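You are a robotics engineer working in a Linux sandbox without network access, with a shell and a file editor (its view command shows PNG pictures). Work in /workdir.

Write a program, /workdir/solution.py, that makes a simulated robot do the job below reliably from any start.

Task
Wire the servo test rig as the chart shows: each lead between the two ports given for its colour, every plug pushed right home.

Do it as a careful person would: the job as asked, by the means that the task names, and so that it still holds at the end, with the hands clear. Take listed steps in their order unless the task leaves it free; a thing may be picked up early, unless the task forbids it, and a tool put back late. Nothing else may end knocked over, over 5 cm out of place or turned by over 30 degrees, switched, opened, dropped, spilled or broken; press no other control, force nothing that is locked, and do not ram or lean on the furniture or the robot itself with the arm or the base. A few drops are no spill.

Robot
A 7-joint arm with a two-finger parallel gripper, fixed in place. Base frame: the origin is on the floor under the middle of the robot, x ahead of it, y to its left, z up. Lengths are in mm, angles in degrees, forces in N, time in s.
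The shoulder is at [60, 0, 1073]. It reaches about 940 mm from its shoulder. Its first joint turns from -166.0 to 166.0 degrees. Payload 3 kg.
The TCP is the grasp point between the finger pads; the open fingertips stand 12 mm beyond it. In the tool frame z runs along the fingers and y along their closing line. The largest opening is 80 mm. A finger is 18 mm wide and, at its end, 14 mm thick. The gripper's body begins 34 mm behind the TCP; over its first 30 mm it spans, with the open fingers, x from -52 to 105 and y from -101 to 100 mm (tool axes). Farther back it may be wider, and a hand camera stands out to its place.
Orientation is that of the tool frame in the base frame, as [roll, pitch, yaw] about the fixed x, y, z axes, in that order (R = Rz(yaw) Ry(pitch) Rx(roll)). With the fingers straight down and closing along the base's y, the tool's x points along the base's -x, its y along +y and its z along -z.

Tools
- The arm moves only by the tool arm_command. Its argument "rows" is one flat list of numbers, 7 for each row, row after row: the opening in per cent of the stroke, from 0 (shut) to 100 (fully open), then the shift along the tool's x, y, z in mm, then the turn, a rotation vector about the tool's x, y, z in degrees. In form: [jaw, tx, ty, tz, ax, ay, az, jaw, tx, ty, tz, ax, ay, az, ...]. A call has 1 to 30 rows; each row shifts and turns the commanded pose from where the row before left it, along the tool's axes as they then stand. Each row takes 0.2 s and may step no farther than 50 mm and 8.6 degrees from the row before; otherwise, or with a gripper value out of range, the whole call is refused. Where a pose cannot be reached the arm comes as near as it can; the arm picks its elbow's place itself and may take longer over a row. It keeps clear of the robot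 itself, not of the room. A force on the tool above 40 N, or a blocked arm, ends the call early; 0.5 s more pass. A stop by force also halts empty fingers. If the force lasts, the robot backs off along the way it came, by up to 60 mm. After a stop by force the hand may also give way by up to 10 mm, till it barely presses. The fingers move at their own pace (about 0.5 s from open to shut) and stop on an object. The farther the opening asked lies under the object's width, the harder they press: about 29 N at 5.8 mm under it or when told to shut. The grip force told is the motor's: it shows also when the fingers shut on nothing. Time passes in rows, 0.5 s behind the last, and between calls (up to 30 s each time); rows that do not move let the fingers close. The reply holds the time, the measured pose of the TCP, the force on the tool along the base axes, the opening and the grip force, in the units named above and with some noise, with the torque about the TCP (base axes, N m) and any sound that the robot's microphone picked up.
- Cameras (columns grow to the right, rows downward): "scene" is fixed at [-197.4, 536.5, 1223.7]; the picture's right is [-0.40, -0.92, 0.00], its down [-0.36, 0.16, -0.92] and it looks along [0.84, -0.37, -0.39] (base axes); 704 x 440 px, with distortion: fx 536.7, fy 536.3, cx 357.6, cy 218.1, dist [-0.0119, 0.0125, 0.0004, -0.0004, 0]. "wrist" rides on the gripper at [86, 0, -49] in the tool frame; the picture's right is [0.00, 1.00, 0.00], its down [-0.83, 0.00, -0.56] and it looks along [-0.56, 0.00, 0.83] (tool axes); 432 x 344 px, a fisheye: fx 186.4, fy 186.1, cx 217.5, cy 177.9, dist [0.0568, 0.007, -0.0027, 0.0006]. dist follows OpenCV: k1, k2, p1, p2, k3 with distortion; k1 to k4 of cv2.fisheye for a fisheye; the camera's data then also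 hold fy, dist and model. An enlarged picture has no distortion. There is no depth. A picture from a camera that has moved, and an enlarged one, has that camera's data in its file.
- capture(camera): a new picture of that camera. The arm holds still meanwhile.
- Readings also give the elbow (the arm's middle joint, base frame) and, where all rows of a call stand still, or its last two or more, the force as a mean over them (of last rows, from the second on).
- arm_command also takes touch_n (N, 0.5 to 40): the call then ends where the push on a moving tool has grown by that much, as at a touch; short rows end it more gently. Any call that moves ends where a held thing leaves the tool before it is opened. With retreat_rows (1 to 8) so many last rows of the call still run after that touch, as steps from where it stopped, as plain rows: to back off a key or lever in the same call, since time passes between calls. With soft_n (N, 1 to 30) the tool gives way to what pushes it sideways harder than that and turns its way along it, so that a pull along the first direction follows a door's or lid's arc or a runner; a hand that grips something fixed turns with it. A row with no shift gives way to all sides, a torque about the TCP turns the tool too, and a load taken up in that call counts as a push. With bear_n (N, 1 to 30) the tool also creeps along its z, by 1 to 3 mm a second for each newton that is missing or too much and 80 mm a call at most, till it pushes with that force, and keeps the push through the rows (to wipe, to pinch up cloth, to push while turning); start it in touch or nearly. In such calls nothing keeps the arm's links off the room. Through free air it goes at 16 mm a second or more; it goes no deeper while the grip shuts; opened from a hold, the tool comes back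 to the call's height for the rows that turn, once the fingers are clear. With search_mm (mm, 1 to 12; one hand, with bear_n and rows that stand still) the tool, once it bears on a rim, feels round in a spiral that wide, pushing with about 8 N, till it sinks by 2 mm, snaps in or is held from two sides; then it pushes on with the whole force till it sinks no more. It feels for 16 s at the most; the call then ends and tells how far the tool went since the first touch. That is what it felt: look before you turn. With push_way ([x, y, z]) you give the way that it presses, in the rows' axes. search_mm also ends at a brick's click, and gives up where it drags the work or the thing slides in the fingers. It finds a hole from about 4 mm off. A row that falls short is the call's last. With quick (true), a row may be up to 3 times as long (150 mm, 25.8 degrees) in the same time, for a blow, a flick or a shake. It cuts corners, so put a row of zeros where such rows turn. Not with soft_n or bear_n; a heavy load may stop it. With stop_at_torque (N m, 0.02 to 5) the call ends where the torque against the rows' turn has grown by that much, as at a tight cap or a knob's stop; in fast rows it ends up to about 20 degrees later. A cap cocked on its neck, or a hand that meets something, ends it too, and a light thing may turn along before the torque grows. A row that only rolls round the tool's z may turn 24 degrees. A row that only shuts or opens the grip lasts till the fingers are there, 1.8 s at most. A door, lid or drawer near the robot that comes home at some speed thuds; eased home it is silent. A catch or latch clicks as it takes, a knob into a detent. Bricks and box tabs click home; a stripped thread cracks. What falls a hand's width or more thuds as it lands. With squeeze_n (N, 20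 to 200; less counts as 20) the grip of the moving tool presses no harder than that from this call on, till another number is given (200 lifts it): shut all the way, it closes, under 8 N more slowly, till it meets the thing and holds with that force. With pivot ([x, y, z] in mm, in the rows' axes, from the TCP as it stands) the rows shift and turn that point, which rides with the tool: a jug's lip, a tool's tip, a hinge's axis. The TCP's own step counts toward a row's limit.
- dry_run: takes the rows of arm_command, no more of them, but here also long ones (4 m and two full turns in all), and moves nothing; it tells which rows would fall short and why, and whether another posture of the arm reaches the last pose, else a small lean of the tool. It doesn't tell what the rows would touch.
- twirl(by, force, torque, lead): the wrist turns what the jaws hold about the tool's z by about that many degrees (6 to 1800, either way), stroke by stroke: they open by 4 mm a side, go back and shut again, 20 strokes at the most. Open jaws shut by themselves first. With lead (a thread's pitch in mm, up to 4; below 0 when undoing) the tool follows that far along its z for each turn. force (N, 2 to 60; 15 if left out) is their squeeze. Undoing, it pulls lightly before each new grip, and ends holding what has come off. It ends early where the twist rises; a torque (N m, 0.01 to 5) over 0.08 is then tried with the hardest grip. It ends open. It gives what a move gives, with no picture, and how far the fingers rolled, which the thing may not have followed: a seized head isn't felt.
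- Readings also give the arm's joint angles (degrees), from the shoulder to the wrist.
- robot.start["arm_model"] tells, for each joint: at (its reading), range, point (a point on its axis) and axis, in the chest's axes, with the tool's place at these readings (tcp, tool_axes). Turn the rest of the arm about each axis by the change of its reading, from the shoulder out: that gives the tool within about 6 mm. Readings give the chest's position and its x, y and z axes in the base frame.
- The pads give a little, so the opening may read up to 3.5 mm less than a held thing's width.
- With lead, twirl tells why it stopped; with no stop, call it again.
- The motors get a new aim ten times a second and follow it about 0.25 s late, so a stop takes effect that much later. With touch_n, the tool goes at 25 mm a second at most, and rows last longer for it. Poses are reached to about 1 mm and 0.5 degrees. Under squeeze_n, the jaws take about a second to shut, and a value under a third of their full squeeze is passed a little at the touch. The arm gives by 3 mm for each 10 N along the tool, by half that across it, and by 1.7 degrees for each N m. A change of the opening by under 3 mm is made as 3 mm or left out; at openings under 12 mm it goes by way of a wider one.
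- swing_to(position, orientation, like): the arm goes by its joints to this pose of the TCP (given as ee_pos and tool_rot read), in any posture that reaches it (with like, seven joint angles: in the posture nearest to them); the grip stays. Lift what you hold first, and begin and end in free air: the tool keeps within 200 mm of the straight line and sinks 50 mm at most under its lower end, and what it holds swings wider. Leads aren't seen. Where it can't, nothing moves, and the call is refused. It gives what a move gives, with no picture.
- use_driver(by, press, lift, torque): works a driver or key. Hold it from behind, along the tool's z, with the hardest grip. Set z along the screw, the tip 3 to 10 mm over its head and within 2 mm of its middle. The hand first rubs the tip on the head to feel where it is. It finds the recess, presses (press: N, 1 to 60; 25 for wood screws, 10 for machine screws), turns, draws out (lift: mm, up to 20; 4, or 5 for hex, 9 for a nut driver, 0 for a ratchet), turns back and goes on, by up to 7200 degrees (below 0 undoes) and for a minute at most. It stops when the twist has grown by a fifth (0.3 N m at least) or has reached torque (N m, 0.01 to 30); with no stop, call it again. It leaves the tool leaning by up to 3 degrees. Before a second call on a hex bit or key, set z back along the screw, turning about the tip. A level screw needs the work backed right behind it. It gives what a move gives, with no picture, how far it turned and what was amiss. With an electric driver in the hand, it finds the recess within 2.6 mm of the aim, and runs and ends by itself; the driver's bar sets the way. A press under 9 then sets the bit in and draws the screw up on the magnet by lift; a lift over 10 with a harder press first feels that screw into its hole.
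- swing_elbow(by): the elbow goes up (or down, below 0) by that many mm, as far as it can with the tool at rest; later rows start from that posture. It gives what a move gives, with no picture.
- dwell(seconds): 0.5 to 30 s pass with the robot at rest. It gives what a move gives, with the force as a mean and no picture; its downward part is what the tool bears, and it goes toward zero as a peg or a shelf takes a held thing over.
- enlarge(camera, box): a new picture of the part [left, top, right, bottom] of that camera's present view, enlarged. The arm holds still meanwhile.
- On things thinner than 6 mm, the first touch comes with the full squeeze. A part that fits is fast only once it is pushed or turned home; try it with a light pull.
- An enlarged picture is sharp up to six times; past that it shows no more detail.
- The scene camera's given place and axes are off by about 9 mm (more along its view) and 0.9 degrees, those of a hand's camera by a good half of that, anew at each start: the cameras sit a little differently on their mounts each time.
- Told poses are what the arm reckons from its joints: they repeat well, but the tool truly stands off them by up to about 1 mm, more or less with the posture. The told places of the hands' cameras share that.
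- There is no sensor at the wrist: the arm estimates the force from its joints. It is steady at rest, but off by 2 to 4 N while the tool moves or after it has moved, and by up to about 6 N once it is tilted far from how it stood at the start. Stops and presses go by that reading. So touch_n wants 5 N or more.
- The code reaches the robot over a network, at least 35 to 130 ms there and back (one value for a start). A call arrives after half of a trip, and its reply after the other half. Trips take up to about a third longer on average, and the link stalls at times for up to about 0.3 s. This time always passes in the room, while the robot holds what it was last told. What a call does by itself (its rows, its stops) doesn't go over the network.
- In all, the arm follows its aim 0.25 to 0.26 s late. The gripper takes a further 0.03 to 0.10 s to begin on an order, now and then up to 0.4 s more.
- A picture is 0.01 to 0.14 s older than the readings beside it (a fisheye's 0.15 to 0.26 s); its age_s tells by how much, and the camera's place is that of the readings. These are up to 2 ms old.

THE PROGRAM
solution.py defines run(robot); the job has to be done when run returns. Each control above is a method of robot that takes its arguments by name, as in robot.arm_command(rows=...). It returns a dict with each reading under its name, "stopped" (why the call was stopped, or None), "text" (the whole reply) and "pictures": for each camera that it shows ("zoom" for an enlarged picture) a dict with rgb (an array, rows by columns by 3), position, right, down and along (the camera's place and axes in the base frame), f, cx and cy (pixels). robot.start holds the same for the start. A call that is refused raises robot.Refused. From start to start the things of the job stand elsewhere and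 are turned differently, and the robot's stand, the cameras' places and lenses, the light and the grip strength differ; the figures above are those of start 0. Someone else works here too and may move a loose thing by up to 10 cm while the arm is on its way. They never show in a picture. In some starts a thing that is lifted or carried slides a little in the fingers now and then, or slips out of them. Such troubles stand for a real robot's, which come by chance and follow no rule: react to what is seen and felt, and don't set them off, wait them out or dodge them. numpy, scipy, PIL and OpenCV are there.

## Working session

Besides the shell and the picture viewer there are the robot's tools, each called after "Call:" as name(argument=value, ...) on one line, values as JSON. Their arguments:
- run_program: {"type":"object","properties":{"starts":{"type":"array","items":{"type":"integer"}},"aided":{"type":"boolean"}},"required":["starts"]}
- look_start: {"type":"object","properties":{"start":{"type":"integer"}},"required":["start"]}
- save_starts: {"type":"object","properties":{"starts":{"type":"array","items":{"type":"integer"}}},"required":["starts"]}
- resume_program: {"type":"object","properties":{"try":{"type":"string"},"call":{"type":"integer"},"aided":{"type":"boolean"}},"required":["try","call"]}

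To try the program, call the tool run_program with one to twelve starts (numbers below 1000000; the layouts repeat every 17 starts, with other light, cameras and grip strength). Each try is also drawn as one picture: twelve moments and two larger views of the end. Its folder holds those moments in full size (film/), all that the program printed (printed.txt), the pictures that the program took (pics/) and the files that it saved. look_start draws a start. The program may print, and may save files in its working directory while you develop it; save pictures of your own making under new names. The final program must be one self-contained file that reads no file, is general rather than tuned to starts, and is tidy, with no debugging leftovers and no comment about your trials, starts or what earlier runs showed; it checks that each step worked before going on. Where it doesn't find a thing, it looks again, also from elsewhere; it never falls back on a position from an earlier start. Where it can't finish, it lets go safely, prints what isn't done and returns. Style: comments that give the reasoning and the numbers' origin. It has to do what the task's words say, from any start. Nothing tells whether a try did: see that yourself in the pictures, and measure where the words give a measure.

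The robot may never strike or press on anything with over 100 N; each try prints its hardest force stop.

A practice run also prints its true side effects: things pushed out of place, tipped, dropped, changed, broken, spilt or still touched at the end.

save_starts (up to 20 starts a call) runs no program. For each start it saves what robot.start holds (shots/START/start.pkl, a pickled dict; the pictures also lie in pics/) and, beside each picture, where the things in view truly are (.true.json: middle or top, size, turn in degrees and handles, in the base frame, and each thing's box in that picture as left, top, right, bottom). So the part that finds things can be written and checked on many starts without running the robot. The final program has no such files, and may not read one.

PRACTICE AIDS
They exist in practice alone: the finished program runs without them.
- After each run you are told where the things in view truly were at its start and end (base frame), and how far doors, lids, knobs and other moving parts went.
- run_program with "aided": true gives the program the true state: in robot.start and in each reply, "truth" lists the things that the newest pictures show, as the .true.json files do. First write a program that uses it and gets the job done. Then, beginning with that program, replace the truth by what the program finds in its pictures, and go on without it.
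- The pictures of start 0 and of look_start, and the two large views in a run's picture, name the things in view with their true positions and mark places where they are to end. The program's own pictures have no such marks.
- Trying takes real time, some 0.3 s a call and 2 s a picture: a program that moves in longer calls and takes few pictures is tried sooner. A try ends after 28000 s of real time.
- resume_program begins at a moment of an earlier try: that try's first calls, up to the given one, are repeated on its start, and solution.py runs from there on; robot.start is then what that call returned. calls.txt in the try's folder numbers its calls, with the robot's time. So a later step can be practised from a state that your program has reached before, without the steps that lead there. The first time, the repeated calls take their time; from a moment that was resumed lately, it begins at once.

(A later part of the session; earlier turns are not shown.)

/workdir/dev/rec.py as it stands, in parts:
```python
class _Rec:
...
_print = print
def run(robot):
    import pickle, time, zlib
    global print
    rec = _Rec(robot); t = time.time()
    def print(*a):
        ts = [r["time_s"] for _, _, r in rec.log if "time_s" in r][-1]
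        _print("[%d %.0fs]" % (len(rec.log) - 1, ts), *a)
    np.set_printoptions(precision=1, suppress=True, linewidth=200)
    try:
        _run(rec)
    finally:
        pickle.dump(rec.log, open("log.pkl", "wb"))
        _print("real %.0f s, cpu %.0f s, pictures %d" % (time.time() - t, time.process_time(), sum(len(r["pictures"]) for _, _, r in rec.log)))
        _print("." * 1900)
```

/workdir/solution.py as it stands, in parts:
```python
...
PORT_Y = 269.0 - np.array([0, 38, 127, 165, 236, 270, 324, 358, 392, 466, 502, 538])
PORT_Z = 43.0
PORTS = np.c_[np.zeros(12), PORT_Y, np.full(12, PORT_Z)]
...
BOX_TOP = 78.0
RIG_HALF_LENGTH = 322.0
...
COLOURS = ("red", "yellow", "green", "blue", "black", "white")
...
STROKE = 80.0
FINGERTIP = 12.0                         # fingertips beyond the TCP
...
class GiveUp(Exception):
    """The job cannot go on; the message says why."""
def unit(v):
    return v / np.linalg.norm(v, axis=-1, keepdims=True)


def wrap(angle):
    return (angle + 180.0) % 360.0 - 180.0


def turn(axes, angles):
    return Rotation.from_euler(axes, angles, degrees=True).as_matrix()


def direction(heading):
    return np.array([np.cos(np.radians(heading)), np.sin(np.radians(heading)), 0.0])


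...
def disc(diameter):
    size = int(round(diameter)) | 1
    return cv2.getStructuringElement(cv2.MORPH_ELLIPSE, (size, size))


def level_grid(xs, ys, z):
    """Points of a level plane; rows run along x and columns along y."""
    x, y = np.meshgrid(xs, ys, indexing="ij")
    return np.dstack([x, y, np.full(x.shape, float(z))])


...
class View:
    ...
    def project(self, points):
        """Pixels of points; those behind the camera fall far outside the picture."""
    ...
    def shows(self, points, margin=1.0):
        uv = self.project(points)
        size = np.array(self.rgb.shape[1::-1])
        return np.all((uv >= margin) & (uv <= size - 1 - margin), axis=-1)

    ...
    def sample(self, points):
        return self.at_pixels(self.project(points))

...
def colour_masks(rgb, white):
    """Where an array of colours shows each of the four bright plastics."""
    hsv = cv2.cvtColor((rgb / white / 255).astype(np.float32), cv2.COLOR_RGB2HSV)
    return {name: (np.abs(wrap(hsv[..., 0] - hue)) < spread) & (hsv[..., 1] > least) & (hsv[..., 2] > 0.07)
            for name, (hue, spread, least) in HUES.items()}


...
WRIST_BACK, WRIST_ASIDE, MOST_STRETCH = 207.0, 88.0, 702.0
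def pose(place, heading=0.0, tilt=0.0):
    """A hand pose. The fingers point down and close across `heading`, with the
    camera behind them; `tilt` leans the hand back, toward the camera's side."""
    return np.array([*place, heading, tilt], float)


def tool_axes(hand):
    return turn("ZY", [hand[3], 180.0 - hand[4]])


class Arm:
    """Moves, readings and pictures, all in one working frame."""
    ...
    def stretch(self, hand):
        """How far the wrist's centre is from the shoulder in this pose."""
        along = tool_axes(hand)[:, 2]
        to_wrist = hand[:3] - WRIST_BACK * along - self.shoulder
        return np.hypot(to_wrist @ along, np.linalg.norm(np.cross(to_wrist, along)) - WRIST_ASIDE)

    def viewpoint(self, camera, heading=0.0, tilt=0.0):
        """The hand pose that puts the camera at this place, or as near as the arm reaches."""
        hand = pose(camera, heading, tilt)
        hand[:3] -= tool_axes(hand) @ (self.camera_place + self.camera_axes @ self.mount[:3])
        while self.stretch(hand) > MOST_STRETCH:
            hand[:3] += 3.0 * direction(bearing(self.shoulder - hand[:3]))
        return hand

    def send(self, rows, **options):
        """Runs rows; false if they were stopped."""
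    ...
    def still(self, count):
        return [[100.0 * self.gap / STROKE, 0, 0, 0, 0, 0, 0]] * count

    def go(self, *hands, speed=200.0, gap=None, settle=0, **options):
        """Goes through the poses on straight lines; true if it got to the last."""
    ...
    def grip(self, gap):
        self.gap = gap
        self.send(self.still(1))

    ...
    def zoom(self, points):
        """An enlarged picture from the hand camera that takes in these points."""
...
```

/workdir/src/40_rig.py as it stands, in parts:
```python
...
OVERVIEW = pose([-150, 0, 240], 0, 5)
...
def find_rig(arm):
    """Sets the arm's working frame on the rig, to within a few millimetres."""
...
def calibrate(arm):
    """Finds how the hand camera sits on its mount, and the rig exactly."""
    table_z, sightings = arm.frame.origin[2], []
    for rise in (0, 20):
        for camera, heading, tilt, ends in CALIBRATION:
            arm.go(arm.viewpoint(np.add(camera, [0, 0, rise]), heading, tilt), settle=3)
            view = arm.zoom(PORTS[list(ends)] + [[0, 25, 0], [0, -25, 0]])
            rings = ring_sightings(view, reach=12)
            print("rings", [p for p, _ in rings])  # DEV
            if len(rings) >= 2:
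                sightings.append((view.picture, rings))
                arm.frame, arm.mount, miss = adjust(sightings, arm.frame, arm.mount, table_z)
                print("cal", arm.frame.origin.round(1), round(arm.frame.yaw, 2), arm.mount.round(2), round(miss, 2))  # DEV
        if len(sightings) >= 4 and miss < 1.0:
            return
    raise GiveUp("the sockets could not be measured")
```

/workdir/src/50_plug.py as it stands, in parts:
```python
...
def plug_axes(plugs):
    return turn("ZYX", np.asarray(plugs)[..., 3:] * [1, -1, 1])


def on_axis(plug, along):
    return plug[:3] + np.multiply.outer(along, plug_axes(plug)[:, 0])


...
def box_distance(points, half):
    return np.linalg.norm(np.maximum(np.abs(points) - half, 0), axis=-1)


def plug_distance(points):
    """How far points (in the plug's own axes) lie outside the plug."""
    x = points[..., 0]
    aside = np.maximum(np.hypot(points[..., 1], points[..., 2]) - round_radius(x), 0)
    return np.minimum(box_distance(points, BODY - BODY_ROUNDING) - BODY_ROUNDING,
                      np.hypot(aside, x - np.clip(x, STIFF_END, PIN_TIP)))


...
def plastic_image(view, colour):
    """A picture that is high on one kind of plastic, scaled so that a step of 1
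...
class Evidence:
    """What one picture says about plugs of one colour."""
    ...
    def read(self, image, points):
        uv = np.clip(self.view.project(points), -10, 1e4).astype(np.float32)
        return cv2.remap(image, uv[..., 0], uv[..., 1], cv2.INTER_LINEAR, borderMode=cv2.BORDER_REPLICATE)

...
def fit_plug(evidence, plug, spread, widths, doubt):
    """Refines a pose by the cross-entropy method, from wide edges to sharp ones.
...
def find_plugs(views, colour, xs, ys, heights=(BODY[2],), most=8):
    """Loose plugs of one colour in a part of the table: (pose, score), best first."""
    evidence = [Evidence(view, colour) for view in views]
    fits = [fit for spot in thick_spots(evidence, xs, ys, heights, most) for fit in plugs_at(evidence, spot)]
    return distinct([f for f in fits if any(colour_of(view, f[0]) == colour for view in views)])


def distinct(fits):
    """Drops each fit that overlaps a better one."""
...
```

View /workdir/v/a.png

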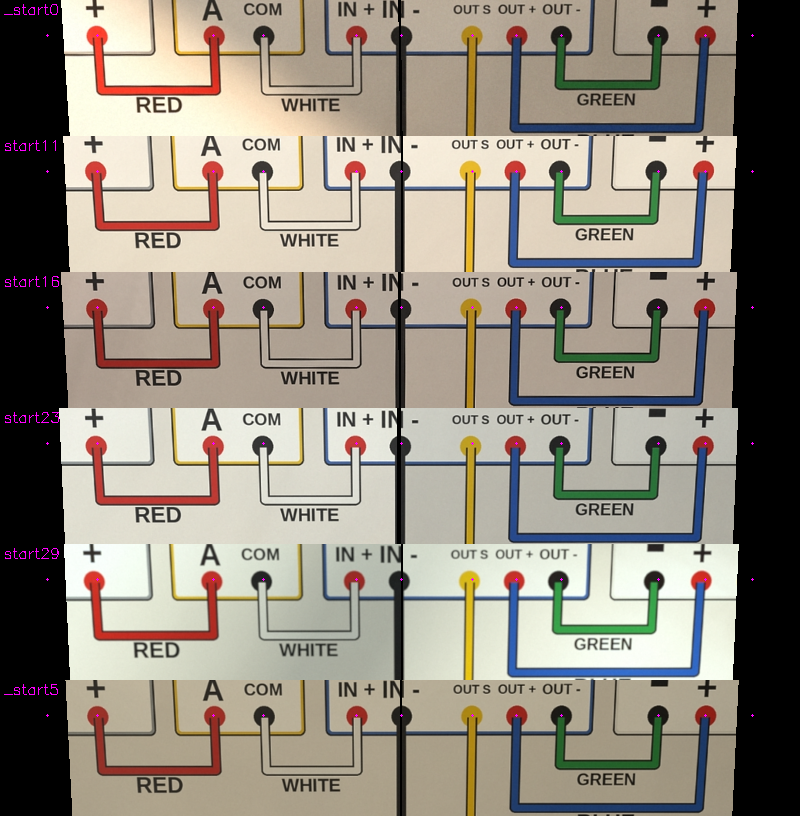

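```bash
cd /workdir && grep -v '^\.\.\.' runs/004_start3/printed.txt | cut -c1-420 | head -60; sed -n 1,60p runs/004_start3/calls.txt | cut -c1-200
```

```text
{'name': 'red test plug', 'centre': [550.0, -13.0, 746.0], 'size': [12.0, 12.0, 57.0], 'yaw': -90.0, 'tilt': 90, 'foot_top_z': [740.0, 752.0]}
down 4.3 [542.9, -13.3, 752.6] [179.9, 0.2, -179.9] [-1.0, 0.3, 0.4] 28.1 0.1 None []
shut 5.3 [542.9, -13.4, 752.9] [-180.0, -0.1, -180.0] [0.0, 1.0, 1.0] 11.1 36.2 None ['mean force:[-0.62, 0.59, 0.85]']
up 6.8 [532.6, -13.5, 829.2] [180.0, 0.1, -180.0] [0.2, -0.3, -0.4] 11.1 35.4 None []
over 8.0 [559.8, -45.8, 830.6] [180.0, 0.1, -180.0] [-1.5, 2.2, -1.2] 11.1 36.3 None []
front 9.2 [577.5, -45.4, 790.1] [180.0, 0.0, -180.0] [-1.3, 0.4, 1.9] 11.1 36.2 None []
front 10.0 [580.3, -46.0, 790.5] [180.0, 0.0, -180.0] [-1.4, 0.0, 1.3] 11.1 35.9 None []
in 10.9 [582.4, -46.4, 790.0] [180.0, 0.0, 179.9] [-1.2, -0.4, 1.0] 11.1 35.5 None []
in 11.7 [584.5, -45.5, 789.7] [-180.0, -0.1, 180.0] [-0.7, -0.2, 0.5] 11.1 35.7 None []
in 12.5 [586.6, -45.8, 789.8] [-180.0, 0.0, 179.9] [-0.8, 0.3, 0.8] 11.1 36.3 None []
in 13.3 [588.4, -45.7, 789.7] [-180.0, 0.0, 179.9] [-1.8, 0.6, 0.9] 11.1 36.3 None []
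in 14.1 [590.3, -46.2, 789.1] [-180.0, -0.1, 179.9] [-3.2, 0.8, -0.2] 11.1 36.3 None []
in 14.9 [591.6, -46.0, 789.2] [-180.0, -0.2, 180.0] [-4.6, 1.1, -1.2] 11.1 36.4 None []
in 15.7 [592.7, -46.2, 789.2] [-180.0, -0.3, 179.9] [-7.1, 0.5, -0.3] 11.1 36.0 None []
in 16.5 [596.6, -46.1, 789.1] [-180.0, -0.3, 179.9] [-3.1, 0.0, -3.0] 11.1 35.7 None []
in 17.3 [597.7, -46.0, 789.2] [-180.0, -0.3, 180.0] [-5.5, 0.9, -1.5] 11.1 36.2 None []
in 18.1 [598.4, -46.2, 789.1] [-180.0, -0.3, 179.9] [-8.7, 0.7, 0.0] 11.1 35.8 None []
in 18.9 [599.1, -46.0, 789.1] [-180.0, -0.4, 179.9] [-11.6, 0.0, 1.6] 11.1 35.7 None []
in 19.7 [600.0, -46.3, 789.3] [179.9, -0.4, -180.0] [-14.5, 1.0, 3.0] 11.1 35.9 None []
in 20.5 [603.7, -46.0, 789.2] [-180.0, -0.4, 179.9] [-8.1, 0.7, 0.1] 11.1 35.4 None ['heard:snap']
open 22.3 [603.7, -46.0, 789.2] [-180.0, -0.4, 179.9] [-0.1, 0.6, 0.5] 19.2 0.2 None ['mean force:[-0.39, 0.54, 0.37]']
{'name': 'red test plug', 'centre': [556.0, -74.0, 746.0], 'size': [12.0, 12.0, 57.0], 'yaw': -81.0, 'tilt': 88, 'foot_top_z': [739.0, 754.0]}
down 26.3 [549.6, -75.1, 755.5] [-179.6, 0.2, -171.0] [-3.8, 3.5, 10.5] 27.8 0.0 None []
shut 27.3 [550.0, -75.6, 755.8] [-179.4, 0.4, -171.1] [-0.9, 1.3, 6.6] 11.1 36.6 None ['mean force:[-1.54, 1.55, 6.77]']
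up 28.8 [538.2, -74.9, 827.4] [179.8, -0.2, -171.0] [-0.5, 0.8, -1.0] 11.1 35.8 None []
over 30.8 [559.9, 44.2, 830.3] [179.8, -0.4, -179.6] [0.0, -0.4, 1.8] 11.1 36.3 None []
front 32.0 [577.1, 44.1, 790.4] [-179.9, 0.1, 179.9] [2.0, 0.1, 0.4] 11.1 36.1 None []
front 32.8 [579.8, 44.0, 789.8] [-179.8, 0.1, 179.8] [-3.3, -0.3, 0.4] 11.1 35.7 None []
touch 34.0 [582.3, 43.6, 789.6] [-179.9, 0.2, -180.0] [2.3, 0.0, -0.7] 11.1 36.4 stopped in row 3: the force on the tool changed by as much as was asked; the commanded pose now lies on the row's line, as far along as the tool got ["stopped in row 3:the force on the tool changed by as much as was asked; the commanded pose now lies on the row's line, as far along as the tool got"]
search 40.9 [591.4, 43.1, 791.6] [-179.9, -1.6, -180.0] [-1.5, 0.2, 0.7] 11.1 36.1 stopped in row 5: it sank and bears again, or is held from two sides; the commanded pose is now the measured one ['mean force:[-9.42, -1.77, 1.17]', 'the tool went since the first touch:[7.9, -0.5, 2.1]', 'heard:snap', 'stopped in row 5:it sank and bears again, or is held from two sides; the commanded pose is now the measured one']
open 42.0 [591.4, 43.1, 791.6] [-179.9, -1.6, -180.0] [-1.1, 0.4, -0.1] 19.2 0.0 None ['mean force:[-1.12, 0.42, -0.01]']
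{'name': 'green test plug', 'centre': [539.0, 48.0, 746.0], 'size': [12.0, 12.0, 57.0], 'yaw': -63.0, 'tilt': 90, 'foot_top_z': [740.0, 752.0]}
down 46.4 [533.1, 44.4, 752.4] [-180.0, 0.0, -153.0] [1.2, 0.4, -1.3] 28.1 0.0 None []
shut 47.4 [532.9, 44.5, 752.3] [-180.0, 0.0, -153.0] [1.4, 0.3, -1.2] 11.1 36.1 None ['mean force:[1.31, 0.35, -1.14]']
up 48.9 [522.5, 44.2, 830.0] [-180.0, 0.0, -153.0] [0.4, 0.6, -0.9] 11.1 36.4 None []
over 53.2 [550.4, -174.1, 820.9] [179.8, -0.4, -170.9] [0.5, 9.0, -1.2] 11.5 35.6 stopped in row 14: the force on the tool passed its limit at 52 N (the readings are from after the stop); the commanded pose is now the measured one ['stops so far:1, the hardest at 52 N', 'stopped in row 14:the force on the tool passed its limit at 52 N (the readings are from after the stop); the commanded pose is now the measured one'
front 55.3 [559.9, -180.0, 806.4] [179.4, -1.0, -171.7] [1.9, 11.0, -1.6] 11.5 36.2 stopped in row 4: the force on the tool passed its limit at 63 N (the readings are from after the stop); the commanded pose is now the measured one ['stops so far:2, the hardest at 63 N', 'stopped in row 4:the force on the tool passed its limit at 63 N (the readings are from after the stop); the commanded pose is now the measured one'
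front 57.0 [566.4, -186.7, 798.4] [179.2, -1.2, -172.4] [0.4, 12.8, 0.5] 11.5 36.8 stopped in row 3: the force on the tool passed its limit at 62 N (the readings are from after the stop); the commanded pose is now the measured one ['stops so far:3, the hardest at 63 N', 'stopped in row 3:the force on the tool passed its limit at 62 N (the readings are from after the stop); the commanded pose is now the measured one']
touch 58.7 [576.0, -184.6, 798.8] [179.1, -1.1, -172.5] [-0.7, 10.9, 0.1] 11.5 36.1 None ['stops so far:3, the hardest at 63 N']
search 62.2 [586.6, -172.4, 798.2] [178.8, -1.4, -172.7] [-7.2, 3.3, -0.8] 11.1 36.2 None ['mean force:[-6.65, 7.72, -0.3]', 'the tool went since the first touch:[-0.1, 10.3, 0.9]', 'stops so far:3, the hardest at 63 N']
open 64.1 [586.2, -171.5, 797.4] [178.8, -1.4, -172.6] [-1.5, 1.5, 0.8] 19.2 0.7 None ['mean force:[-1.32, 2.25, 0.7]', 'stops so far:3, the hardest at 63 N']
{'name': 'green test plug', 'centre': [488.0, 51.0, 746.0], 'size': [12.0, 12.0, 57.0], 'yaw': -30.0, 'tilt': 90, 'foot_top_z': [740.0, 752.0]}
down 69.1 [484.7, 45.0, 753.2] [179.9, -0.2, -119.8] [-0.1, 0.2, 1.5] 28.1 0.1 None ['stops so far:3, the hardest at 63 N']
shut 70.1 [484.4, 45.0, 753.2] [-179.8, 0.2, -119.8] [-0.2, 0.2, 1.8] 11.1 36.2 None ['mean force:[-0.07, 0.18, 1.76]', 'stops so far:3, the hardest at 63 N']
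up 71.6 [474.7, 45.3, 829.5] [179.9, -0.2, -120.3] [0.0, 0.7, 0.4] 11.1 35.9 None ['stops so far:3, the hardest at 63 N']
over 76.7 [560.4, -383.0, 828.8] [-179.9, 0.0, -179.8] [-0.5, 0.6, 1.1] 11.1 35.9 None ['stops so far:3, the hardest at 63 N']
front 77.9 [577.3, -381.9, 788.2] [-179.9, 0.0, -179.8] [-0.6, 0.8, 1.3] 11.1 35.9 None ['stops so far:3, the hardest at 63 N']
front 78.7 [580.1, -382.8, 788.2] [179.6, -0.2, 179.7] [1.3, 0.8, 1.0] 11.1 36.4 None ['stops so far:3, the hardest at 63 N']
touch 80.4 [590.9, -383.0, 788.9] [179.6, -0.2, 179.7] [-0.1, 1.0, -0.2] 11.1 36.3 None ['stops so far:3, the hardest at 63 N']
search 86.7 [611.7, -385.2, 789.9] [179.4, 0.6, -180.0] [-4.2, 1.7, 0.9] 11.1 35.6 stopped in row 5: it sank and bears again, or is held from two sides; the commanded pose is now the measured one ['mean force:[-8.56, 2.01, 0.88]', 'the tool went since the first touch:[13.9, -2.3, 2.0]', 'stops so far:3, the hardest at 63 N', 'stopped in row 5:it sank and bears again, or is held from two sides; the commanded pose is n
open 88.1 [611.5, -385.4, 790.1] [179.6, 0.2, -180.0] [-2.7, 0.5, 2.2] 19.2 0.1 None ['mean force:[-3.15, 0.8, 1.69]', 'stops so far:3, the hardest at 63 N']
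1 0.1 s enlarge
2 2.5 s arm_command
3 3.5 s arm_command
4 4.3 s arm_command
5 5.3 s arm_command
6 5.4 s enlarge
7 6.8 s arm_command
8 8.0 s arm_command
9 9.2 s arm_command
10 10.0 s arm_command
11 10.1 s enlarge
12 10.9 s arm_command
13 11.7 s arm_command
14 12.5 s arm_command
15 13.3 s arm_command
16 14.1 s arm_command
17 14.9 s arm_command
18 15.7 s arm_command
19 16.5 s arm_command
20 17.3 s arm_command
21 18.1 s arm_command
22 18.9 s arm_command
23 19.7 s arm_command
24 20.5 s arm_command
25 20.6 s enlarge
26 22.3 s arm_command
27 23.3 s arm_command
28 23.4 s enlarge
29 23.5 s enlarge
30 24.5 s arm_command
31 25.5 s arm_command
32 26.3 s arm_command
33 27.3 s arm_command
34 27.4 s enlarge
35 28.8 s arm_command
36 30.8 s arm_command
37 32.0 s arm_command
38 32.8 s arm_command
39 32.9 s enlarge
40 34.0 s arm_command
41 34.1 s enlarge
42 40.9 s arm_command
43 41.0 s enlarge
44 42.0 s arm_command
45 43.0 s arm_command
46 43.1 s enlarge
47 43.2 s enlarge
48 44.6 s arm_command
49 45.6 s arm_command
50 46.4 s arm_command
51 47.4 s arm_command
52 47.5 s enlarge
53 48.9 s arm_command
54 53.2 s arm_command
55 55.3 s arm_command
56 57.0 s arm_command
57 57.1 s enlarge
58 58.7 s arm_command
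59 58.8 s enlarge
60 62.2 s arm_command
```

```bash
cd /workdir && cat > src/45_chart.py <<'E'
# ------------------------------------------------------------------- chart

# The chart stands behind the rig, leaning back. It draws the sockets as a row of
# dots, slightly reduced, and each lead as a line that leaves its dots downward.
CHART_DOTS = np.c_[np.full(12, 205.0), 0.917 * PORT_Y, np.full(12, 228.0)]
CHART_DOWN = turn("y", 32) @ [0.0, 0.0, -1.0]


def line_colour(view, port):
    """The colour of the 5 mm line under a dot of the chart, or None."""
    cell = 0.5
    strip = (CHART_DOTS[port] + np.arange(18, 29)[:, None, None] * CHART_DOWN
             + np.arange(-14, 14.01, cell)[:, None] * [0, 1, 0])
    if not view.shows(strip).all():
        return None
    across = np.median(view.sample(strip), axis=0, keepdims=True)
    paper = np.percentile(across, 80, axis=(0, 1))
    for colour, mask in colour_masks(across, paper / paper.mean()).items():
        if mask.sum() * cell >= 3:
            return colour
    shade = (across / paper).mean(2)[0]
    if ndimage.binary_erosion(shade < 0.5, iterations=4).any():
        return "black"
    # White is drawn as two thin outlines.
    return "white" if ndimage.label(shade < 0.82)[1] == 2 else None


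def read_chart(arm):
    """For each colour, its two sockets from left to right."""
    for y in (0, 70, -70):
        arm.go(arm.viewpoint([-170, y, 330], 0, 28), settle=3)
        lines = []
        for ports in (range(6), range(6, 12)):
            view = arm.zoom(CHART_DOTS[[ports[0], ports[-1]]] + 20 * CHART_DOWN + [[0, 35, 0], [0, -35, 0]])
            lines += [line_colour(view, port) for port in ports]
        print("chart", lines)  # DEV
        if all(lines.count(colour) == 2 for colour in COLOURS):
            return {colour: [port for port in range(12) if lines[port] == colour] for colour in COLOURS}
    raise GiveUp("the chart could not be read")


E
cat > src/60_clutter.py <<'E'
# ----------------------------------------------------------- seeing cables

def cable_mask(view, colour, scale):
    """Where a picture with `scale` pixels to the mm shows plastic as thin as a cable."""
    image = cv2.resize(plastic_image(view, colour).astype(np.float32), None, fx=0.5, fy=0.5,
                       interpolation=cv2.INTER_AREA)
    thin = cv2.morphologyEx(cv2.GaussianBlur(image, (0, 0), 0.7), cv2.MORPH_TOPHAT, disc(4.5 * scale))
    mask = (thin > (2.5 if colour == "black" else 1.3)).astype(np.float32)
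    # The blur allows for pictures that disagree by a millimetre.
    return cv2.GaussianBlur(cv2.resize(mask, view.rgb.shape[1::-1]), (0, 0), 1.2 * scale)


def behind_plug(view, plug, points):
    """Which points lie in line with the plug, as the camera sees them."""
    local, eye = (points - plug[:3]) @ plug_axes(plug), (view.place - plug[:3]) @ plug_axes(plug)
    rays = unit(local - eye)
    depths = np.linalg.norm(eye) + np.arange(-36, 37, 2.0)
    return plug_distance(eye + depths[:, None, None] * rays).min(0) < 2.0


def cables_near(views, middle, plugs):
    """Points on the middle lines of the cables round a place, by colour: those
    where all pictures show a cable of that colour. `plugs` holds the known
    (colour, pose) pairs, whose own plastic is left out."""
    span, heights = np.arange(-48, 48.1, 1.5), np.arange(0.3, 66, 1.5)
    grid = np.stack([level_grid(middle[0] + span, middle[1] + span, z) for z in heights])
    pixels = [np.clip(view.project(grid), -10, 1e4).astype(np.float32).reshape(-1, len(span), 2) for view in views]
    found = {}
    for colour in COLOURS:
        votes = np.array([cv2.remap(cable_mask(view, colour, view.focal[0] / np.linalg.norm(view.place - middle)),
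                                    uv, None, cv2.INTER_LINEAR).reshape(grid.shape[:3])
                          for view, uv in zip(views, pixels)])
        # The lines of sight cross at a slant, so a cable is smeared up and down.
        agreed = votes.prod(0)
        crest = agreed >= 0.93 * ndimage.maximum_filter(agreed, (13, 3, 3))
        points = grid[crest & (votes.min(0) > 0.4) & (grid[..., 0] < -8)]
        for plug in (plug for c, plug in plugs if c == colour):
            points = points[sum(behind_plug(view, plug, points) for view in views) < 2]
        found[colour] = points
    return found


E
cat > src/70_grasp.py <<'E'
# --------------------------------------------------------- planning a grasp

FINGER_WIDTH, FINGER_THICKNESS = 18.0, 14.0
SEATED_X = -16.3                         # the body's middle once the plug is home
TABLE_X, TABLE_Y = (-372.0, 20.0), (-385.0, 392.0)


def seated_plug(port):
    return np.array([SEATED_X, PORT_Y[port], PORT_Z, 0, 0, 0])


def hand_boxes(gap):
    """The hand as boxes in the tool's axes (lower and upper corners): the two
    fingertips, their thicker roots, the body, its plug block and the camera."""
    inner, outer = gap / 2, gap / 2 + FINGER_THICKNESS
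    return np.array([[[-9, inner, -6], [9, outer, 12]], [[-9, -outer, -6], [9, -inner, 12]],
                     [[-10, inner, -34], [10, outer + 11, -6]], [[-10, -outer - 11, -34], [10, -inner, -6]],
                     [[-20, -102, -130], [20, 102, -34]], [[-52, -23, -130], [0, 23, -48]],
                     [[55, -23, -100], [105, 23, -41]]], float)


def box_clearance(points, boxes):
    """Each point's distance from the nearest box."""
    return box_distance(points[..., None, :] - boxes.mean(1), np.ptp(boxes, axis=1) / 2).min(-1)


def plug_surface(plug):
    """Points over a plug's body, boot and stiff piece of cable."""
    body = np.array(list(itertools.product(np.linspace(-1, 1, 7), (-1, 0, 1), (-1, 1)))) * BODY
    return np.r_[body, [[-20, 0, 3.5], [-25, 0, 3]]] @ plug_axes(plug).T + plug[:3]


# The upper front edge of the rig, and the ends of its top.
RIG_EDGE = np.r_[level_grid([0], np.arange(-RIG_HALF_LENGTH, RIG_HALF_LENGTH + 1, 7), BOX_TOP)[0],
                 level_grid([0], np.arange(-RIG_HALF_LENGTH, RIG_HALF_LENGTH + 1, 7), 55)[0],
                 level_grid([0], np.arange(-RIG_HALF_LENGTH, RIG_HALF_LENGTH + 1, 7), 30)[0],
                 level_grid(np.arange(0, 101, 7), [-RIG_HALF_LENGTH, RIG_HALF_LENGTH], BOX_TOP).reshape(-1, 3)]


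class Grasp:
    """One way to take a plug: `along` its axis from the body's middle, turned by
    `askew`, with the lowest corner of the fingertips `floor` over the table."""

    def __init__(self, plug, along, askew, tilt, floor):
        self.plug, self.along, self.askew, self.floor = plug, along, askew, floor
        self.contact = on_axis(plug, along)
        self.hand = pose(self.contact, plug[3] + askew, tilt)
        lean, slant = np.radians(abs(tilt)), np.radians(abs(askew))
        overlap = (self.contact[2] - floor - FINGER_WIDTH / 2 * np.sin(lean)) / np.cos(lean)
        self.hand[:3] -= (FINGERTIP - overlap) * tool_axes(self.hand)[:, 2]
        self.by_body = abs(along) < BODY[0] + FINGER_WIDTH / 2
        width = 2 * (np.abs(plug_axes(plug)[:, 1:].T @ direction(plug[3] + 90)) @ BODY[1:] if self.by_body else 3.0)
        # 3.5 mm a side covers the errors of camera and arm.
        self.gap = width / np.cos(slant) + FINGER_WIDTH * np.tan(slant) + 7.0
        self.sweep = np.zeros(3)         # from how far aside the shut fingers come in
        self.cost = 0.0

    def local(self, points):
        return (points - self.hand[:3]) @ tool_axes(self.hand)

    def at_socket(self, port):
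        """The hand's pose with the plug home."""
        return pose(on_axis(seated_plug(port), self.along) + self.hand[:3] - self.contact, 0,
                    self.hand[4] - self.plug[4])


LEAST_TILT, MOST_TILT = -8.0, 22.0       # with which the hand clears rig and table at a socket
SWEEPS = [reach * direction(heading) for reach in (22, 32, 42) for heading in range(0, 360, 45)]


def nearness(distances, margin):
    """1 at no distance, falling to 0 at `margin`."""
    return max(1.0 - np.min(distances, initial=margin) / margin, 0.0)


def price_cables(grasp, cables):
    """The risk of catching a cable between the fingers. Where it pays, the shut
    fingers are to come down aside and push raised cables off the plug first."""
    def risk(points):
        flat = np.r_[grasp.local(points)[:, :2], ((points - grasp.contact) @ turn("z", grasp.hand[3]))[:, :2]]
        return (10.0 * nearness(box_distance(flat, [FINGER_WIDTH / 2, grasp.gap / 2 + CABLE_RADIUS]), 6.0)
                + 1.0 * nearness(box_distance(flat, [FINGER_WIDTH / 2, grasp.gap / 2 + FINGER_THICKNESS]), 3.0))

    cables = cables[cables[:, 2] + CABLE_RADIUS > grasp.floor]
    raised = cables[:, 2] > grasp.contact[2] + BODY[2] - 2.0
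    plain, left = risk(cables), risk(cables[~raised])
    if plain - left > 1.5:
        level = turn("z", grasp.hand[3])
        for sweep in SWEEPS:
            flat = ((cables[raised] - grasp.contact) @ level - sweep)[:, :2]
            swept = (left + 1.5 + 0.02 * np.linalg.norm(sweep) + 0.01 * abs(sweep[0])
                     + 6.0 * nearness(box_distance(flat, [FINGER_WIDTH / 2, FINGER_THICKNESS]), 6.0))
            yield swept, level @ sweep
    yield plain, np.zeros(3)


def plan_grasp(arm, plug, port, seated, neighbours, own, foreign):
    """The least risky grasp, or None. Its `final` tells whether the plug can be
    pushed home from it; if not, it only serves to lay the plug down elsewhere."""
    fixed = np.concatenate([RIG_EDGE] + [plug_surface(seated_plug(p)) for p in seated])
    fixed = fixed[np.linalg.norm(fixed[:, :2] - plug[:2], axis=1) < 220]
    loose = np.concatenate([np.empty((0, 3))] + [plug_surface(other) for other in neighbours])
    cables = np.r_[foreign, own[(own[:, 2] > plug[2] + 5) | ((own - plug[:3]) @ direction(plug[3]) > BOOT_END)]]
    # Heights are good to about 2 mm, so what is that low lies on the table.
    cables[cables[:, 2] < 5.5, 2] = CABLE_RADIUS
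    options = []
    for along, askew, tilt, floor in itertools.product((-4, -1, 2, -7, -10, 9, 16, -17, -30, -42),
                                                       (0, 12, -12, 25, -25, 45, -45),
                                                       (0, 5, 10, 15, 20, -7, -14, -20), (2.0, 4.5)):
        grasp = Grasp(plug, along, askew, tilt, max(floor, on_axis(plug, along)[2] - 6.0))
        home = grasp.at_socket(port)
        # Held farther forward, the fingers would meet the panel before the plug is home.
        grasp.final = -10 <= along <= 2 and LEAST_TILT <= home[4] <= MOST_TILT and arm.stretch(home) < MOST_STRETCH
        grasp.cost = (0.06 * abs(along + 4) + 0.05 * abs(askew) + 0.02 * abs(home[4] - 2) + 0.3 * (floor - 2)
                      + 5.0 * (not grasp.final))
        if grasp.by_body or floor == 2.0:
            options.append(grasp)
    best = None
    for grasp in sorted(options, key=lambda g: g.cost):
        if best and grasp.cost >= best.cost:
            break
        boxes = hand_boxes(grasp.gap)

        def room(shift):
            return box_clearance(grasp.local(fixed - shift), boxes).min(initial=99)

        clear = min(room([0, 0, rise]) for rise in (0, 12, 24, 36))
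        if clear < 2.5 or arm.stretch(grasp.hand) > MOST_STRETCH:
            continue
        grasp.cost += 2.0 * nearness([clear], 7.0) + 12.0 * nearness(box_clearance(grasp.local(loose), boxes), 2.0)
        risk, grasp.sweep = next((risk, sweep) for risk, sweep in sorted(price_cables(grasp, cables), key=lambda r: r[0])
                                 if not sweep.any() or min(room(sweep + [0, 0, rise]) for rise in (10, 25, 40)) > 2.5)
        grasp.cost += risk
        if not best or grasp.cost < best.cost:
            best = grasp
    return best


# ------------------------------------------------------- planning the order

CABLE_LENGTH = 420.0


def hanging_loop(ports):
    """Where a lead will lie once it is plugged in: a U from socket to socket."""
    left, right = PORT_Y[ports]
    radius, start = (left - right) / 2, SEATED_X + BOOT_END
    straight = max(CABLE_LENGTH - np.pi * radius, 0) / 2
    angles = np.linspace(0, np.pi, 40)
    bend = np.c_[start - straight - radius * np.sin(angles), (left + right) / 2 + radius * np.cos(angles)]
    return np.r_[[[0, left]], bend, [[0, right]]].astype(np.float32)


def plan_order(wiring, lying):
    """The order of leads in which finished ones hang least over plugs still to be taken."""
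    def hindrance(first, later):
        depths = [cv2.pointPolygonTest(hanging_loop(wiring[first]), plug[:2].tolist(), True) for plug in lying[later]]
        cost = 1.0 * (len(depths) == 2 and depths[0] * depths[1] < 0)     # the leads would end up linked
        for plug, depth in zip(lying[later], depths):
            cost += 2.0 * nearness([abs(depth)], 30.0)
            cost += 5.0 * nearness(box_distance(plug[:2] - PORTS[wiring[first], :2], [55, 25]), 25.0)
        return cost

    costs = {pair: hindrance(*pair) for pair in itertools.permutations(lying, 2)}
    return min(itertools.permutations(lying), key=lambda o: sum(costs[p] for p in itertools.combinations(o, 2)))


E
cat > src/80_job.py <<'E'
# --------------------------------------------------------------------- job

SURVEY_Y = (270.0, 0.0, -270.0)
TRAVEL_Z = 88.0                          # the fingertips then pass 27 over the seated plugs
SNAG_N = 10.0                            # the force reading wanders by up to 6 N
PUSH_N = 25.0                            # push fits take up to 24 N
HELD_OPENING = (9.5, 13.0)               # the 12 mm body reads 11.1 between the soft pads
TRIES_PER_LEAD = 9


class Job:
    def __init__(self, arm):
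        self.arm = arm
        self.wiring = {}
        self.seated = set()
        self.lying = {colour: [] for colour in COLOURS}

    # ---- looking

    def rise(self):
        hand = self.arm.hand
        if hand[2] < TRAVEL_Z:
            self.arm.go(pose([*hand[:2], TRAVEL_Z], *hand[3:]), speed=120)

    def survey_view(self, y, x=-260.0):
        self.rise()
        self.arm.go(self.arm.viewpoint([x, 0.9 * y, 330], 0, -12), gap=STROKE, settle=2)
        return self.arm.zoom([[-380, y, 0], [0, y, 0], [-190, y - 200, 0], [-190, y + 200, 0]])

    def survey(self, colours, wanted, x=-260.0):
        """Looks over the table from high up for the loose plugs of these colours."""
        last = [plug[1] for colour in colours for plug in self.lying[colour]] or [self.arm.place[1] + 300]
        fits = {colour: [] for colour in colours}
        first = float(np.clip(np.mean(last), SURVEY_Y[-1], SURVEY_Y[0]))
        for y in [first] + sorted((y for y in SURVEY_Y if abs(y - first) > 30), key=lambda y: abs(y - first)):
            view = self.survey_view(y, x)
            ys = np.arange(max(y - 190, TABLE_Y[0]), min(y + 190, TABLE_Y[1]))
            for colour in colours:
                fits[colour] = distinct(fits[colour] + find_plugs([view], colour, np.arange(*TABLE_X), ys))
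            if all(sum(score > 0.66 for _, score in fits[colour]) >= wanted for colour in colours):
                break
        for colour in colours:
            print("survey", colour, [(p[[0, 1, 3]].round(), round(s, 2)) for p, s in fits[colour][:wanted + 1]])  # DEV
            self.lying[colour] = [plug for plug, score in fits[colour][:wanted] if score > 0.35]

    def close_views(self, place):
        """Three pictures of a place, from either side and from behind."""
        x, y = place[:2]
        near = min(x - 10, -75.0)        # keeps the fingers, 86 ahead of the camera, off the rig
        box = np.r_[level_grid([x - 50, x + 50], [y - 50, y + 50], 0), level_grid([x - 30, x + 30], [y - 35, y + 35], 45)]
        views = []
        for camera in ([near, y + 55, 170], [near, y - 55, 170], [near - 80, y, 150]):
            self.arm.go(self.arm.viewpoint(camera), gap=STROKE, settle=3)
            views.append(self.arm.zoom(box))
        return views

    def inspect(self, colour, rough, port):
        """Measures a loose plug and all round it; gives the grasp to use, or None."""
        views = self.close_views(rough)
        xs, ys = (rough[i] + np.arange(-48, 49.0) for i in (0, 1))
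        plugs = [(c, plug, score) for c in COLOURS
                 for plug, score in find_plugs(views, c, xs, ys, (6, 11, 16, 22, 30), most=3)]
        mine = [(np.linalg.norm(plug[:2] - rough[:2]) / 100 - score, i)
                for i, (c, plug, score) in enumerate(plugs) if c == colour and score > 0.33]
        print("close", [(c, p, round(s, 2)) for c, p, s in plugs if s > 0.3])  # DEV
        if not mine:
            return None
        plug = plugs.pop(min(mine)[1])[1]
        others = [(c, other) for c, other, score in plugs if score > 0.48]
        cables = cables_near(views, plug[:3], others + [(colour, plug)])
        own = cables.pop(colour)
        grasp = plan_grasp(self.arm, plug, port, self.seated, [other for _, other in others],
                           own, np.concatenate(list(cables.values())))
        note("inspect", colour=colour, plug=plug, others=others, own=own, cables=cables, port=port, seated=set(self.seated), grasp=grasp and vars(grasp))  # DEV
        if grasp: print("grasp", grasp.along, grasp.askew, grasp.hand, "floor %.1f gap %.0f cost %.1f" % (grasp.floor, grasp.gap, grasp.cost), grasp.sweep, grasp.final)  # DEV
        return grasp

    def held_plug(self, colour, grasp):
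        """The pose of the plug in the fingers, or None if it is not seen there."""
        arm = self.arm
        heading, tilt = arm.hand[3:]
        middle = tool_axes(pose(grasp.contact, 0, grasp.hand[4])).T @ (
            -grasp.along * plug_axes([0, 0, 0, 0, grasp.plug[4], 0])[:, 0]) + grasp.local(grasp.contact)
        expected = np.array([*(arm.place + arm.axes @ middle), heading, grasp.plug[4] + tilt - grasp.hand[4], 0])
        view = arm.zoom(expected[:3] + 28 * np.r_[np.eye(3), -np.eye(3)])
        place, axes, fingers = arm.place, arm.axes, hand_boxes(2 * BODY[1] + 1.0)[:4]

        def hides(points):
            rays = points + np.arange(0, 40, 2.0)[:, None, None] * unit(view.place - points)
            return box_clearance((rays - place) @ axes, fingers).min(0) <= 0

        def doubt(plugs):
            return 0.008 * np.log1p(((plugs - expected) / [3, 3, 1.5, 2, 3, 2]) ** 2).sum(1)

        spread = np.array([[*3.0 * direction(heading), 0, 0, 0], [*0.8 * direction(heading + 90), 0, 0, 0],
                           [0, 0, 2.0, 0, 0, 0], [0, 0, 0, 0, 6.0, 0]])
        plug, score = fit_plug([Evidence(view, colour, hides)], expected, spread,
                               (1.6, 1.6, 1.0, 1.0, 0.6, 0.6, 0.4, 0.4, 0.3, 0.3), doubt)
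        print("held", plug - expected, round(score, 2))  # DEV
        note("held", colour=colour, plug=plug, expected=expected, score=score, place=place, axes=axes)  # DEV
        return plug if score > 0.3 else expected

    def standing_out(self, colour, port, view):
        """How far the plug in a socket is from home, or None if none is seen there."""
        home = seated_plug(port)
        spread = np.diag([3.0, 0.8, 0.3, 1, 1, 15.0])[[0, 1, 2, 5]]
        plug, score = max((fit_plug([Evidence(view, colour)], home - [out, 0, 0, 0, 0, 0], spread,
                                    (1.6, 1.0, 1.0, 0.6, 0.6), lambda plugs: 0.03 * (plugs[:, 2] - PORT_Z) ** 2)
                           for out in (0, 5, 10)), key=lambda f: f[1])
        print("seated?", colour, port, plug - home, round(score, 2))  # DEV
        note("seated", colour=colour, plug=plug, score=score, port=port)  # DEV
        return SEATED_X - plug[0] if score > 0.3 else None

    def socket_view(self, ports):
        self.rise()
        self.arm.go(self.arm.viewpoint([-80, PORT_Y[ports].mean(), 175]), settle=3)
        return self.arm.zoom(PORTS[ports][:, None] + [[10, 25, 0], [-55, -25, 0]])

    # ---- handling

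    def holding(self):
        return HELD_OPENING[0] < self.arm.opening < HELD_OPENING[1]

    def take(self, grasp):
        """Carries out a grasp and lifts the plug; true if something is in the fingers."""
        arm, hand = self.arm, grasp.hand
        over = hand + [0, 0, grasp.contact[2] + BODY[2] + 1.2 - grasp.floor, 0, 0]
        aside = over + [*grasp.sweep, 0, 0]
        arm.go(pose([*aside[:2], max(TRAVEL_Z, arm.hand[2])], *hand[3:]), gap=0 if grasp.sweep.any() else grasp.gap)
        down = arm.go(aside + [0, 0, 12, 0, 0], speed=100)
        if down and grasp.sweep.any():
            down = arm.go(aside, over, speed=25, touch_n=SNAG_N)
            arm.grip(grasp.gap)
        if down:
            arm.go(hand, speed=25, touch_n=SNAG_N)
        print("down", arm.place - hand[:3], arm.force, arm.reply["stopped"])  # DEV
        if np.linalg.norm(arm.place - hand[:3]) > 4.0:
            return False
        arm.grip(0)
        print("shut", arm.opening, arm.reply["finger_force"], arm.force)  # DEV
        if arm.opening < 1.5:
            return False
        # Drawing back while rising sheds a cable that lies across the pin.
        back = -12.0 * direction(hand[3]) if abs(wrap(hand[3])) < 90 else np.zeros(3)
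        lifted = arm.go(hand + [0, 0, 6, 0, 0], pose([*(hand[:2] + back[:2]), TRAVEL_Z], *hand[3:]),
                        speed=25, touch_n=SNAG_N)
        print("lifted", lifted, arm.opening, arm.force)  # DEV
        return lifted and arm.opening > 1.5

    def let_go(self):
        """Sets down whatever is held, where the hand is, and rises."""
        arm, hand = self.arm, self.arm.hand
        if arm.gap == 0 and arm.opening > 1.5 and hand[2] > 22:
            clear = pose([min(hand[0], -110.0), hand[1], hand[2]], hand[3], hand[4])
            arm.go(clear, speed=25, touch_n=SNAG_N)
            arm.go(pose([*arm.hand[:2], 18.0], *hand[3:]), speed=25, touch_n=SNAG_N)
        arm.grip(max(arm.opening, 12.0) + 8.0)
        self.rise()

    def free_spot(self, colour, grasp):
        """A clear place on the table near a plug, within its lead's reach."""
        view = self.survey_view(float(np.clip(grasp.plug[1], SURVEY_Y[-1], SURVEY_Y[0])))
        cell = 2.0
        xs, ys = np.arange(-330, -40, cell), grasp.plug[1] + np.arange(-170, 170, cell)
        images = [Evidence(view, c) for c in COLOURS]
        taken = np.any([cv2.morphologyEx(e.read(e.image, level_grid(xs, ys, z)), cv2.MORPH_TOPHAT, disc(11)) > 2.0
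                        for e in images for z in (3, 25)], axis=0)
        grid = level_grid(xs, ys, 0)
        merit = np.minimum(ndimage.distance_transform_edt(~taken) * cell, 45)
        away = np.linalg.norm(grid - grasp.contact, axis=2)
        merit -= 0.08 * away + 50 * ((away < 30) | (grid[..., 0] > -115) | (grid[..., 0] < -250) | (np.abs(grid[..., 1]) > 350))
        for port in self.seated.intersection(self.wiring[colour]):
            merit -= 0.5 * np.maximum(np.linalg.norm(grid - PORTS[port], axis=2) - 340, 0)
        return grid[np.unravel_index(merit.argmax(), merit.shape)]

    def lay_down(self, spot, grasp):
        """Lays the held plug down at a spot, pointing at the rig."""
        over = pose([*spot[:2], TRAVEL_Z], 0, grasp.hand[4] - np.clip(grasp.plug[4], -15, 15))
        self.carry(over)
        self.let_go()

    def carry(self, hand):
        """Takes the held plug to a pose, feeling for a snag all the way."""
        start = self.arm.hand
        lane = min(start[0], hand[0], -110.0)
        return self.arm.go(pose([lane, start[1], TRAVEL_Z], *start[3:]),
                           pose([min(hand[0], -110.0), hand[1], TRAVEL_Z], *hand[3:]),
                           pose([*hand[:2], max(TRAVEL_Z - 10, hand[2])], *hand[3:]), hand,
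                           speed=100, touch_n=SNAG_N)

    def hand_for(self, plug, port):
        """A function that gives the hand's pose for a depth of the held pin in a socket."""
        arm = self.arm
        tip = (on_axis(plug, PIN_TIP) - arm.place) @ arm.axes
        level = pose(PORTS[port], 0, np.clip(arm.hand[4] - plug[4], LEAST_TILT, MOST_TILT))
        level[:3] -= tool_axes(level) @ tip
        return lambda depth: level + [depth, 0, 0, 0, 0]

    def push_in(self, plug, port):
        """Pushes the held plug into its socket; true if the pin went in."""
        arm, at = self.arm, self.hand_for(plug, port)

        def depth():
            return arm.place[0] - at(0)[0]

        def snapped():
            return "snap" in str(arm.reply.get("heard", ""))

        arm.go(at(-5), speed=50, settle=1)
        print("aligned", arm.place - at(-5)[:3], at(0)[4].round(1))  # DEV
        arm.go(at(9), speed=10, touch_n=8)
        print("entered %.1f" % depth(), arm.place - at(0)[:3], arm.force, bool(arm.reply["stopped"]))  # DEV
        way = (arm.axes.T @ [1.0, 0, 0]).tolist()
        if depth() < 5 and not snapped():
            arm.send(arm.still(10), bear_n=PUSH_N, search_mm=5, push_way=way)
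            print("search %.1f" % depth(), arm.place - at(0)[:3], arm.force, arm.reply.get("heard"), arm.reply["stopped"])  # DEV
        if depth() > 5 and not snapped():
            arm.send(arm.still(8), bear_n=PUSH_N, push_way=way)
            print("bear %.1f" % depth(), arm.place - at(0)[:3], arm.force, arm.reply.get("heard"), arm.reply["stopped"])  # DEV
        return snapped() or depth() > 5

    def connect(self, colour):
        """One try at one plug of a lead."""
        arm = self.arm
        ports = [port for port in self.wiring[colour] if port not in self.seated]
        self.survey([colour], len(ports))
        plugs = sorted(self.lying[colour], key=lambda plug: -plug[1])
        if not plugs:
            return
        # Left plug to left socket, and the one that leads the way first: so the lead gets no twist.
        end = 0 if PORT_Y[ports].mean() > np.mean(plugs, axis=0)[1] else -1
        port = ports[end]
        print("=====", colour, port)  # DEV
        grasp = self.inspect(colour, plugs.pop(end), port)
        if grasp is None:
            return
        spot = None if grasp.final else self.free_spot(colour, grasp)
        if not self.take(grasp):
            return self.let_go()
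        if spot is not None:
            return self.lay_down(spot, grasp)
        if not (self.holding() and self.carry(grasp.at_socket(port) - [32, 0, 0, 0, 0]) and self.holding()):
            print("carry failed", arm.place, arm.force, arm.opening, arm.reply["stopped"])  # DEV
            return self.let_go()
        arm.send(arm.still(2))
        if not self.push_in(self.held_plug(colour, grasp), port):
            return self.let_go()
        arm.grip(19)
        out = self.standing_out(colour, port, self.socket_view([port]))
        if out is not None:
            self.seated.add(port)
            self.lying[colour] = plugs

    def do(self):
        find_rig(self.arm)
        calibrate(self.arm)
        note("cal", origin=self.arm.frame.origin, yaw=self.arm.frame.yaw, mount=self.arm.mount)  # DEV
        self.wiring = read_chart(self.arm)
        self.survey(COLOURS, 2)
        order = plan_order(self.wiring, self.lying)
        print("order", order)  # DEV
        for colour in order:
            for _ in range(4):
                if not self.seated.issuperset(self.wiring[colour]):
                    self.connect(colour)
        print("seated", sorted(self.seated))  # DEV


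def run(robot):
    job = Job(Arm(robot))
    try:
        job.do()
    except GiveUp as reason:
        print("Stopped:", reason)
    job.rise()
    job.arm.go(OVERVIEW)
E
python3 - <<'E'
p='/workdir/dev/rec.py'; s=open(p).read()
s=s.replace("    global print\n","    global print, note\n").replace("    np.set_print","    notes = []\n    def note(kind, **kw): notes.append((len(rec.log) - 1, kind, pickle.loads(pickle.dumps(kw))))\n    np.set_print").replace("        pickle.dump(rec.log,","        pickle.dump(notes, open(\"notes.pkl\", \"wb\"))\n        pickle.dump(rec.log,")
s=s.replace("    finally:","    except Exception:\n        import traceback; _print(traceback.format_exc())\n    finally:")
open(p,'w').write(s)
p='/workdir/src/40_rig.py'; s=open(p).read()
s=s.replace('''            print("rings", [p for p, _ in rings])  # DEV\n''','')
s=s.replace('''                print("cal", arm.frame.origin.round(1), round(arm.frame.yaw, 2), arm.mount.round(2), round(miss, 2))  # DEV\n''','''        print("cal", len(sightings), arm.frame.origin.round(1), round(arm.frame.yaw, 2), arm.mount.round(2), round(miss, 2))  # DEV\n''')
open(p,'w').write(s)
E
cat > mk.sh <<'E'
cd /workdir; cat src/*.py dev/rec.py > solution.py; python3 -c "import solution"
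E
sh mk.sh; cat dev/rec.py; df -h /workdir | tail -1; du -sh runs/005_start0
```

```text
class _Rec:
    def __init__(s, robot):
        s._r = robot; s.start = robot.start; s.Refused = robot.Refused; s.log = [("start", {}, robot.start)]
    def __getattr__(s, name):
        f = getattr(s._r, name)
        def call(**kw):
            r = f(**kw); s.log.append((name, kw, r)); return r
        return call
_run = run
_print = print
def run(robot):
    import pickle, time, zlib
    global print, note
    rec = _Rec(robot); t = time.time()
    def print(*a):
        ts = [r["time_s"] for _, _, r in rec.log if "time_s" in r][-1]
        _print("[%d %.0fs]" % (len(rec.log) - 1, ts), *a)
    notes = []
    def note(kind, **kw): notes.append((len(rec.log) - 1, kind, pickle.loads(pickle.dumps(kw))))
    np.set_printoptions(precision=1, suppress=True, linewidth=200)
    try:
        _run(rec)
    except Exception:
        import traceback; _print(traceback.format_exc())
    finally:
        pickle.dump(notes, open("notes.pkl", "wb"))
        pickle.dump(rec.log, open("log.pkl", "wb"))
        _print("real %.0f s, cpu %.0f s, pictures %d" % (time.time() - t, time.process_time(), sum(len(r["pictures"]) for _, _, r in rec.log)))
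        _print("." * 1900)
/dev/vda        252G  1.7G   80G   3% /
24M	runs/005_start0
```

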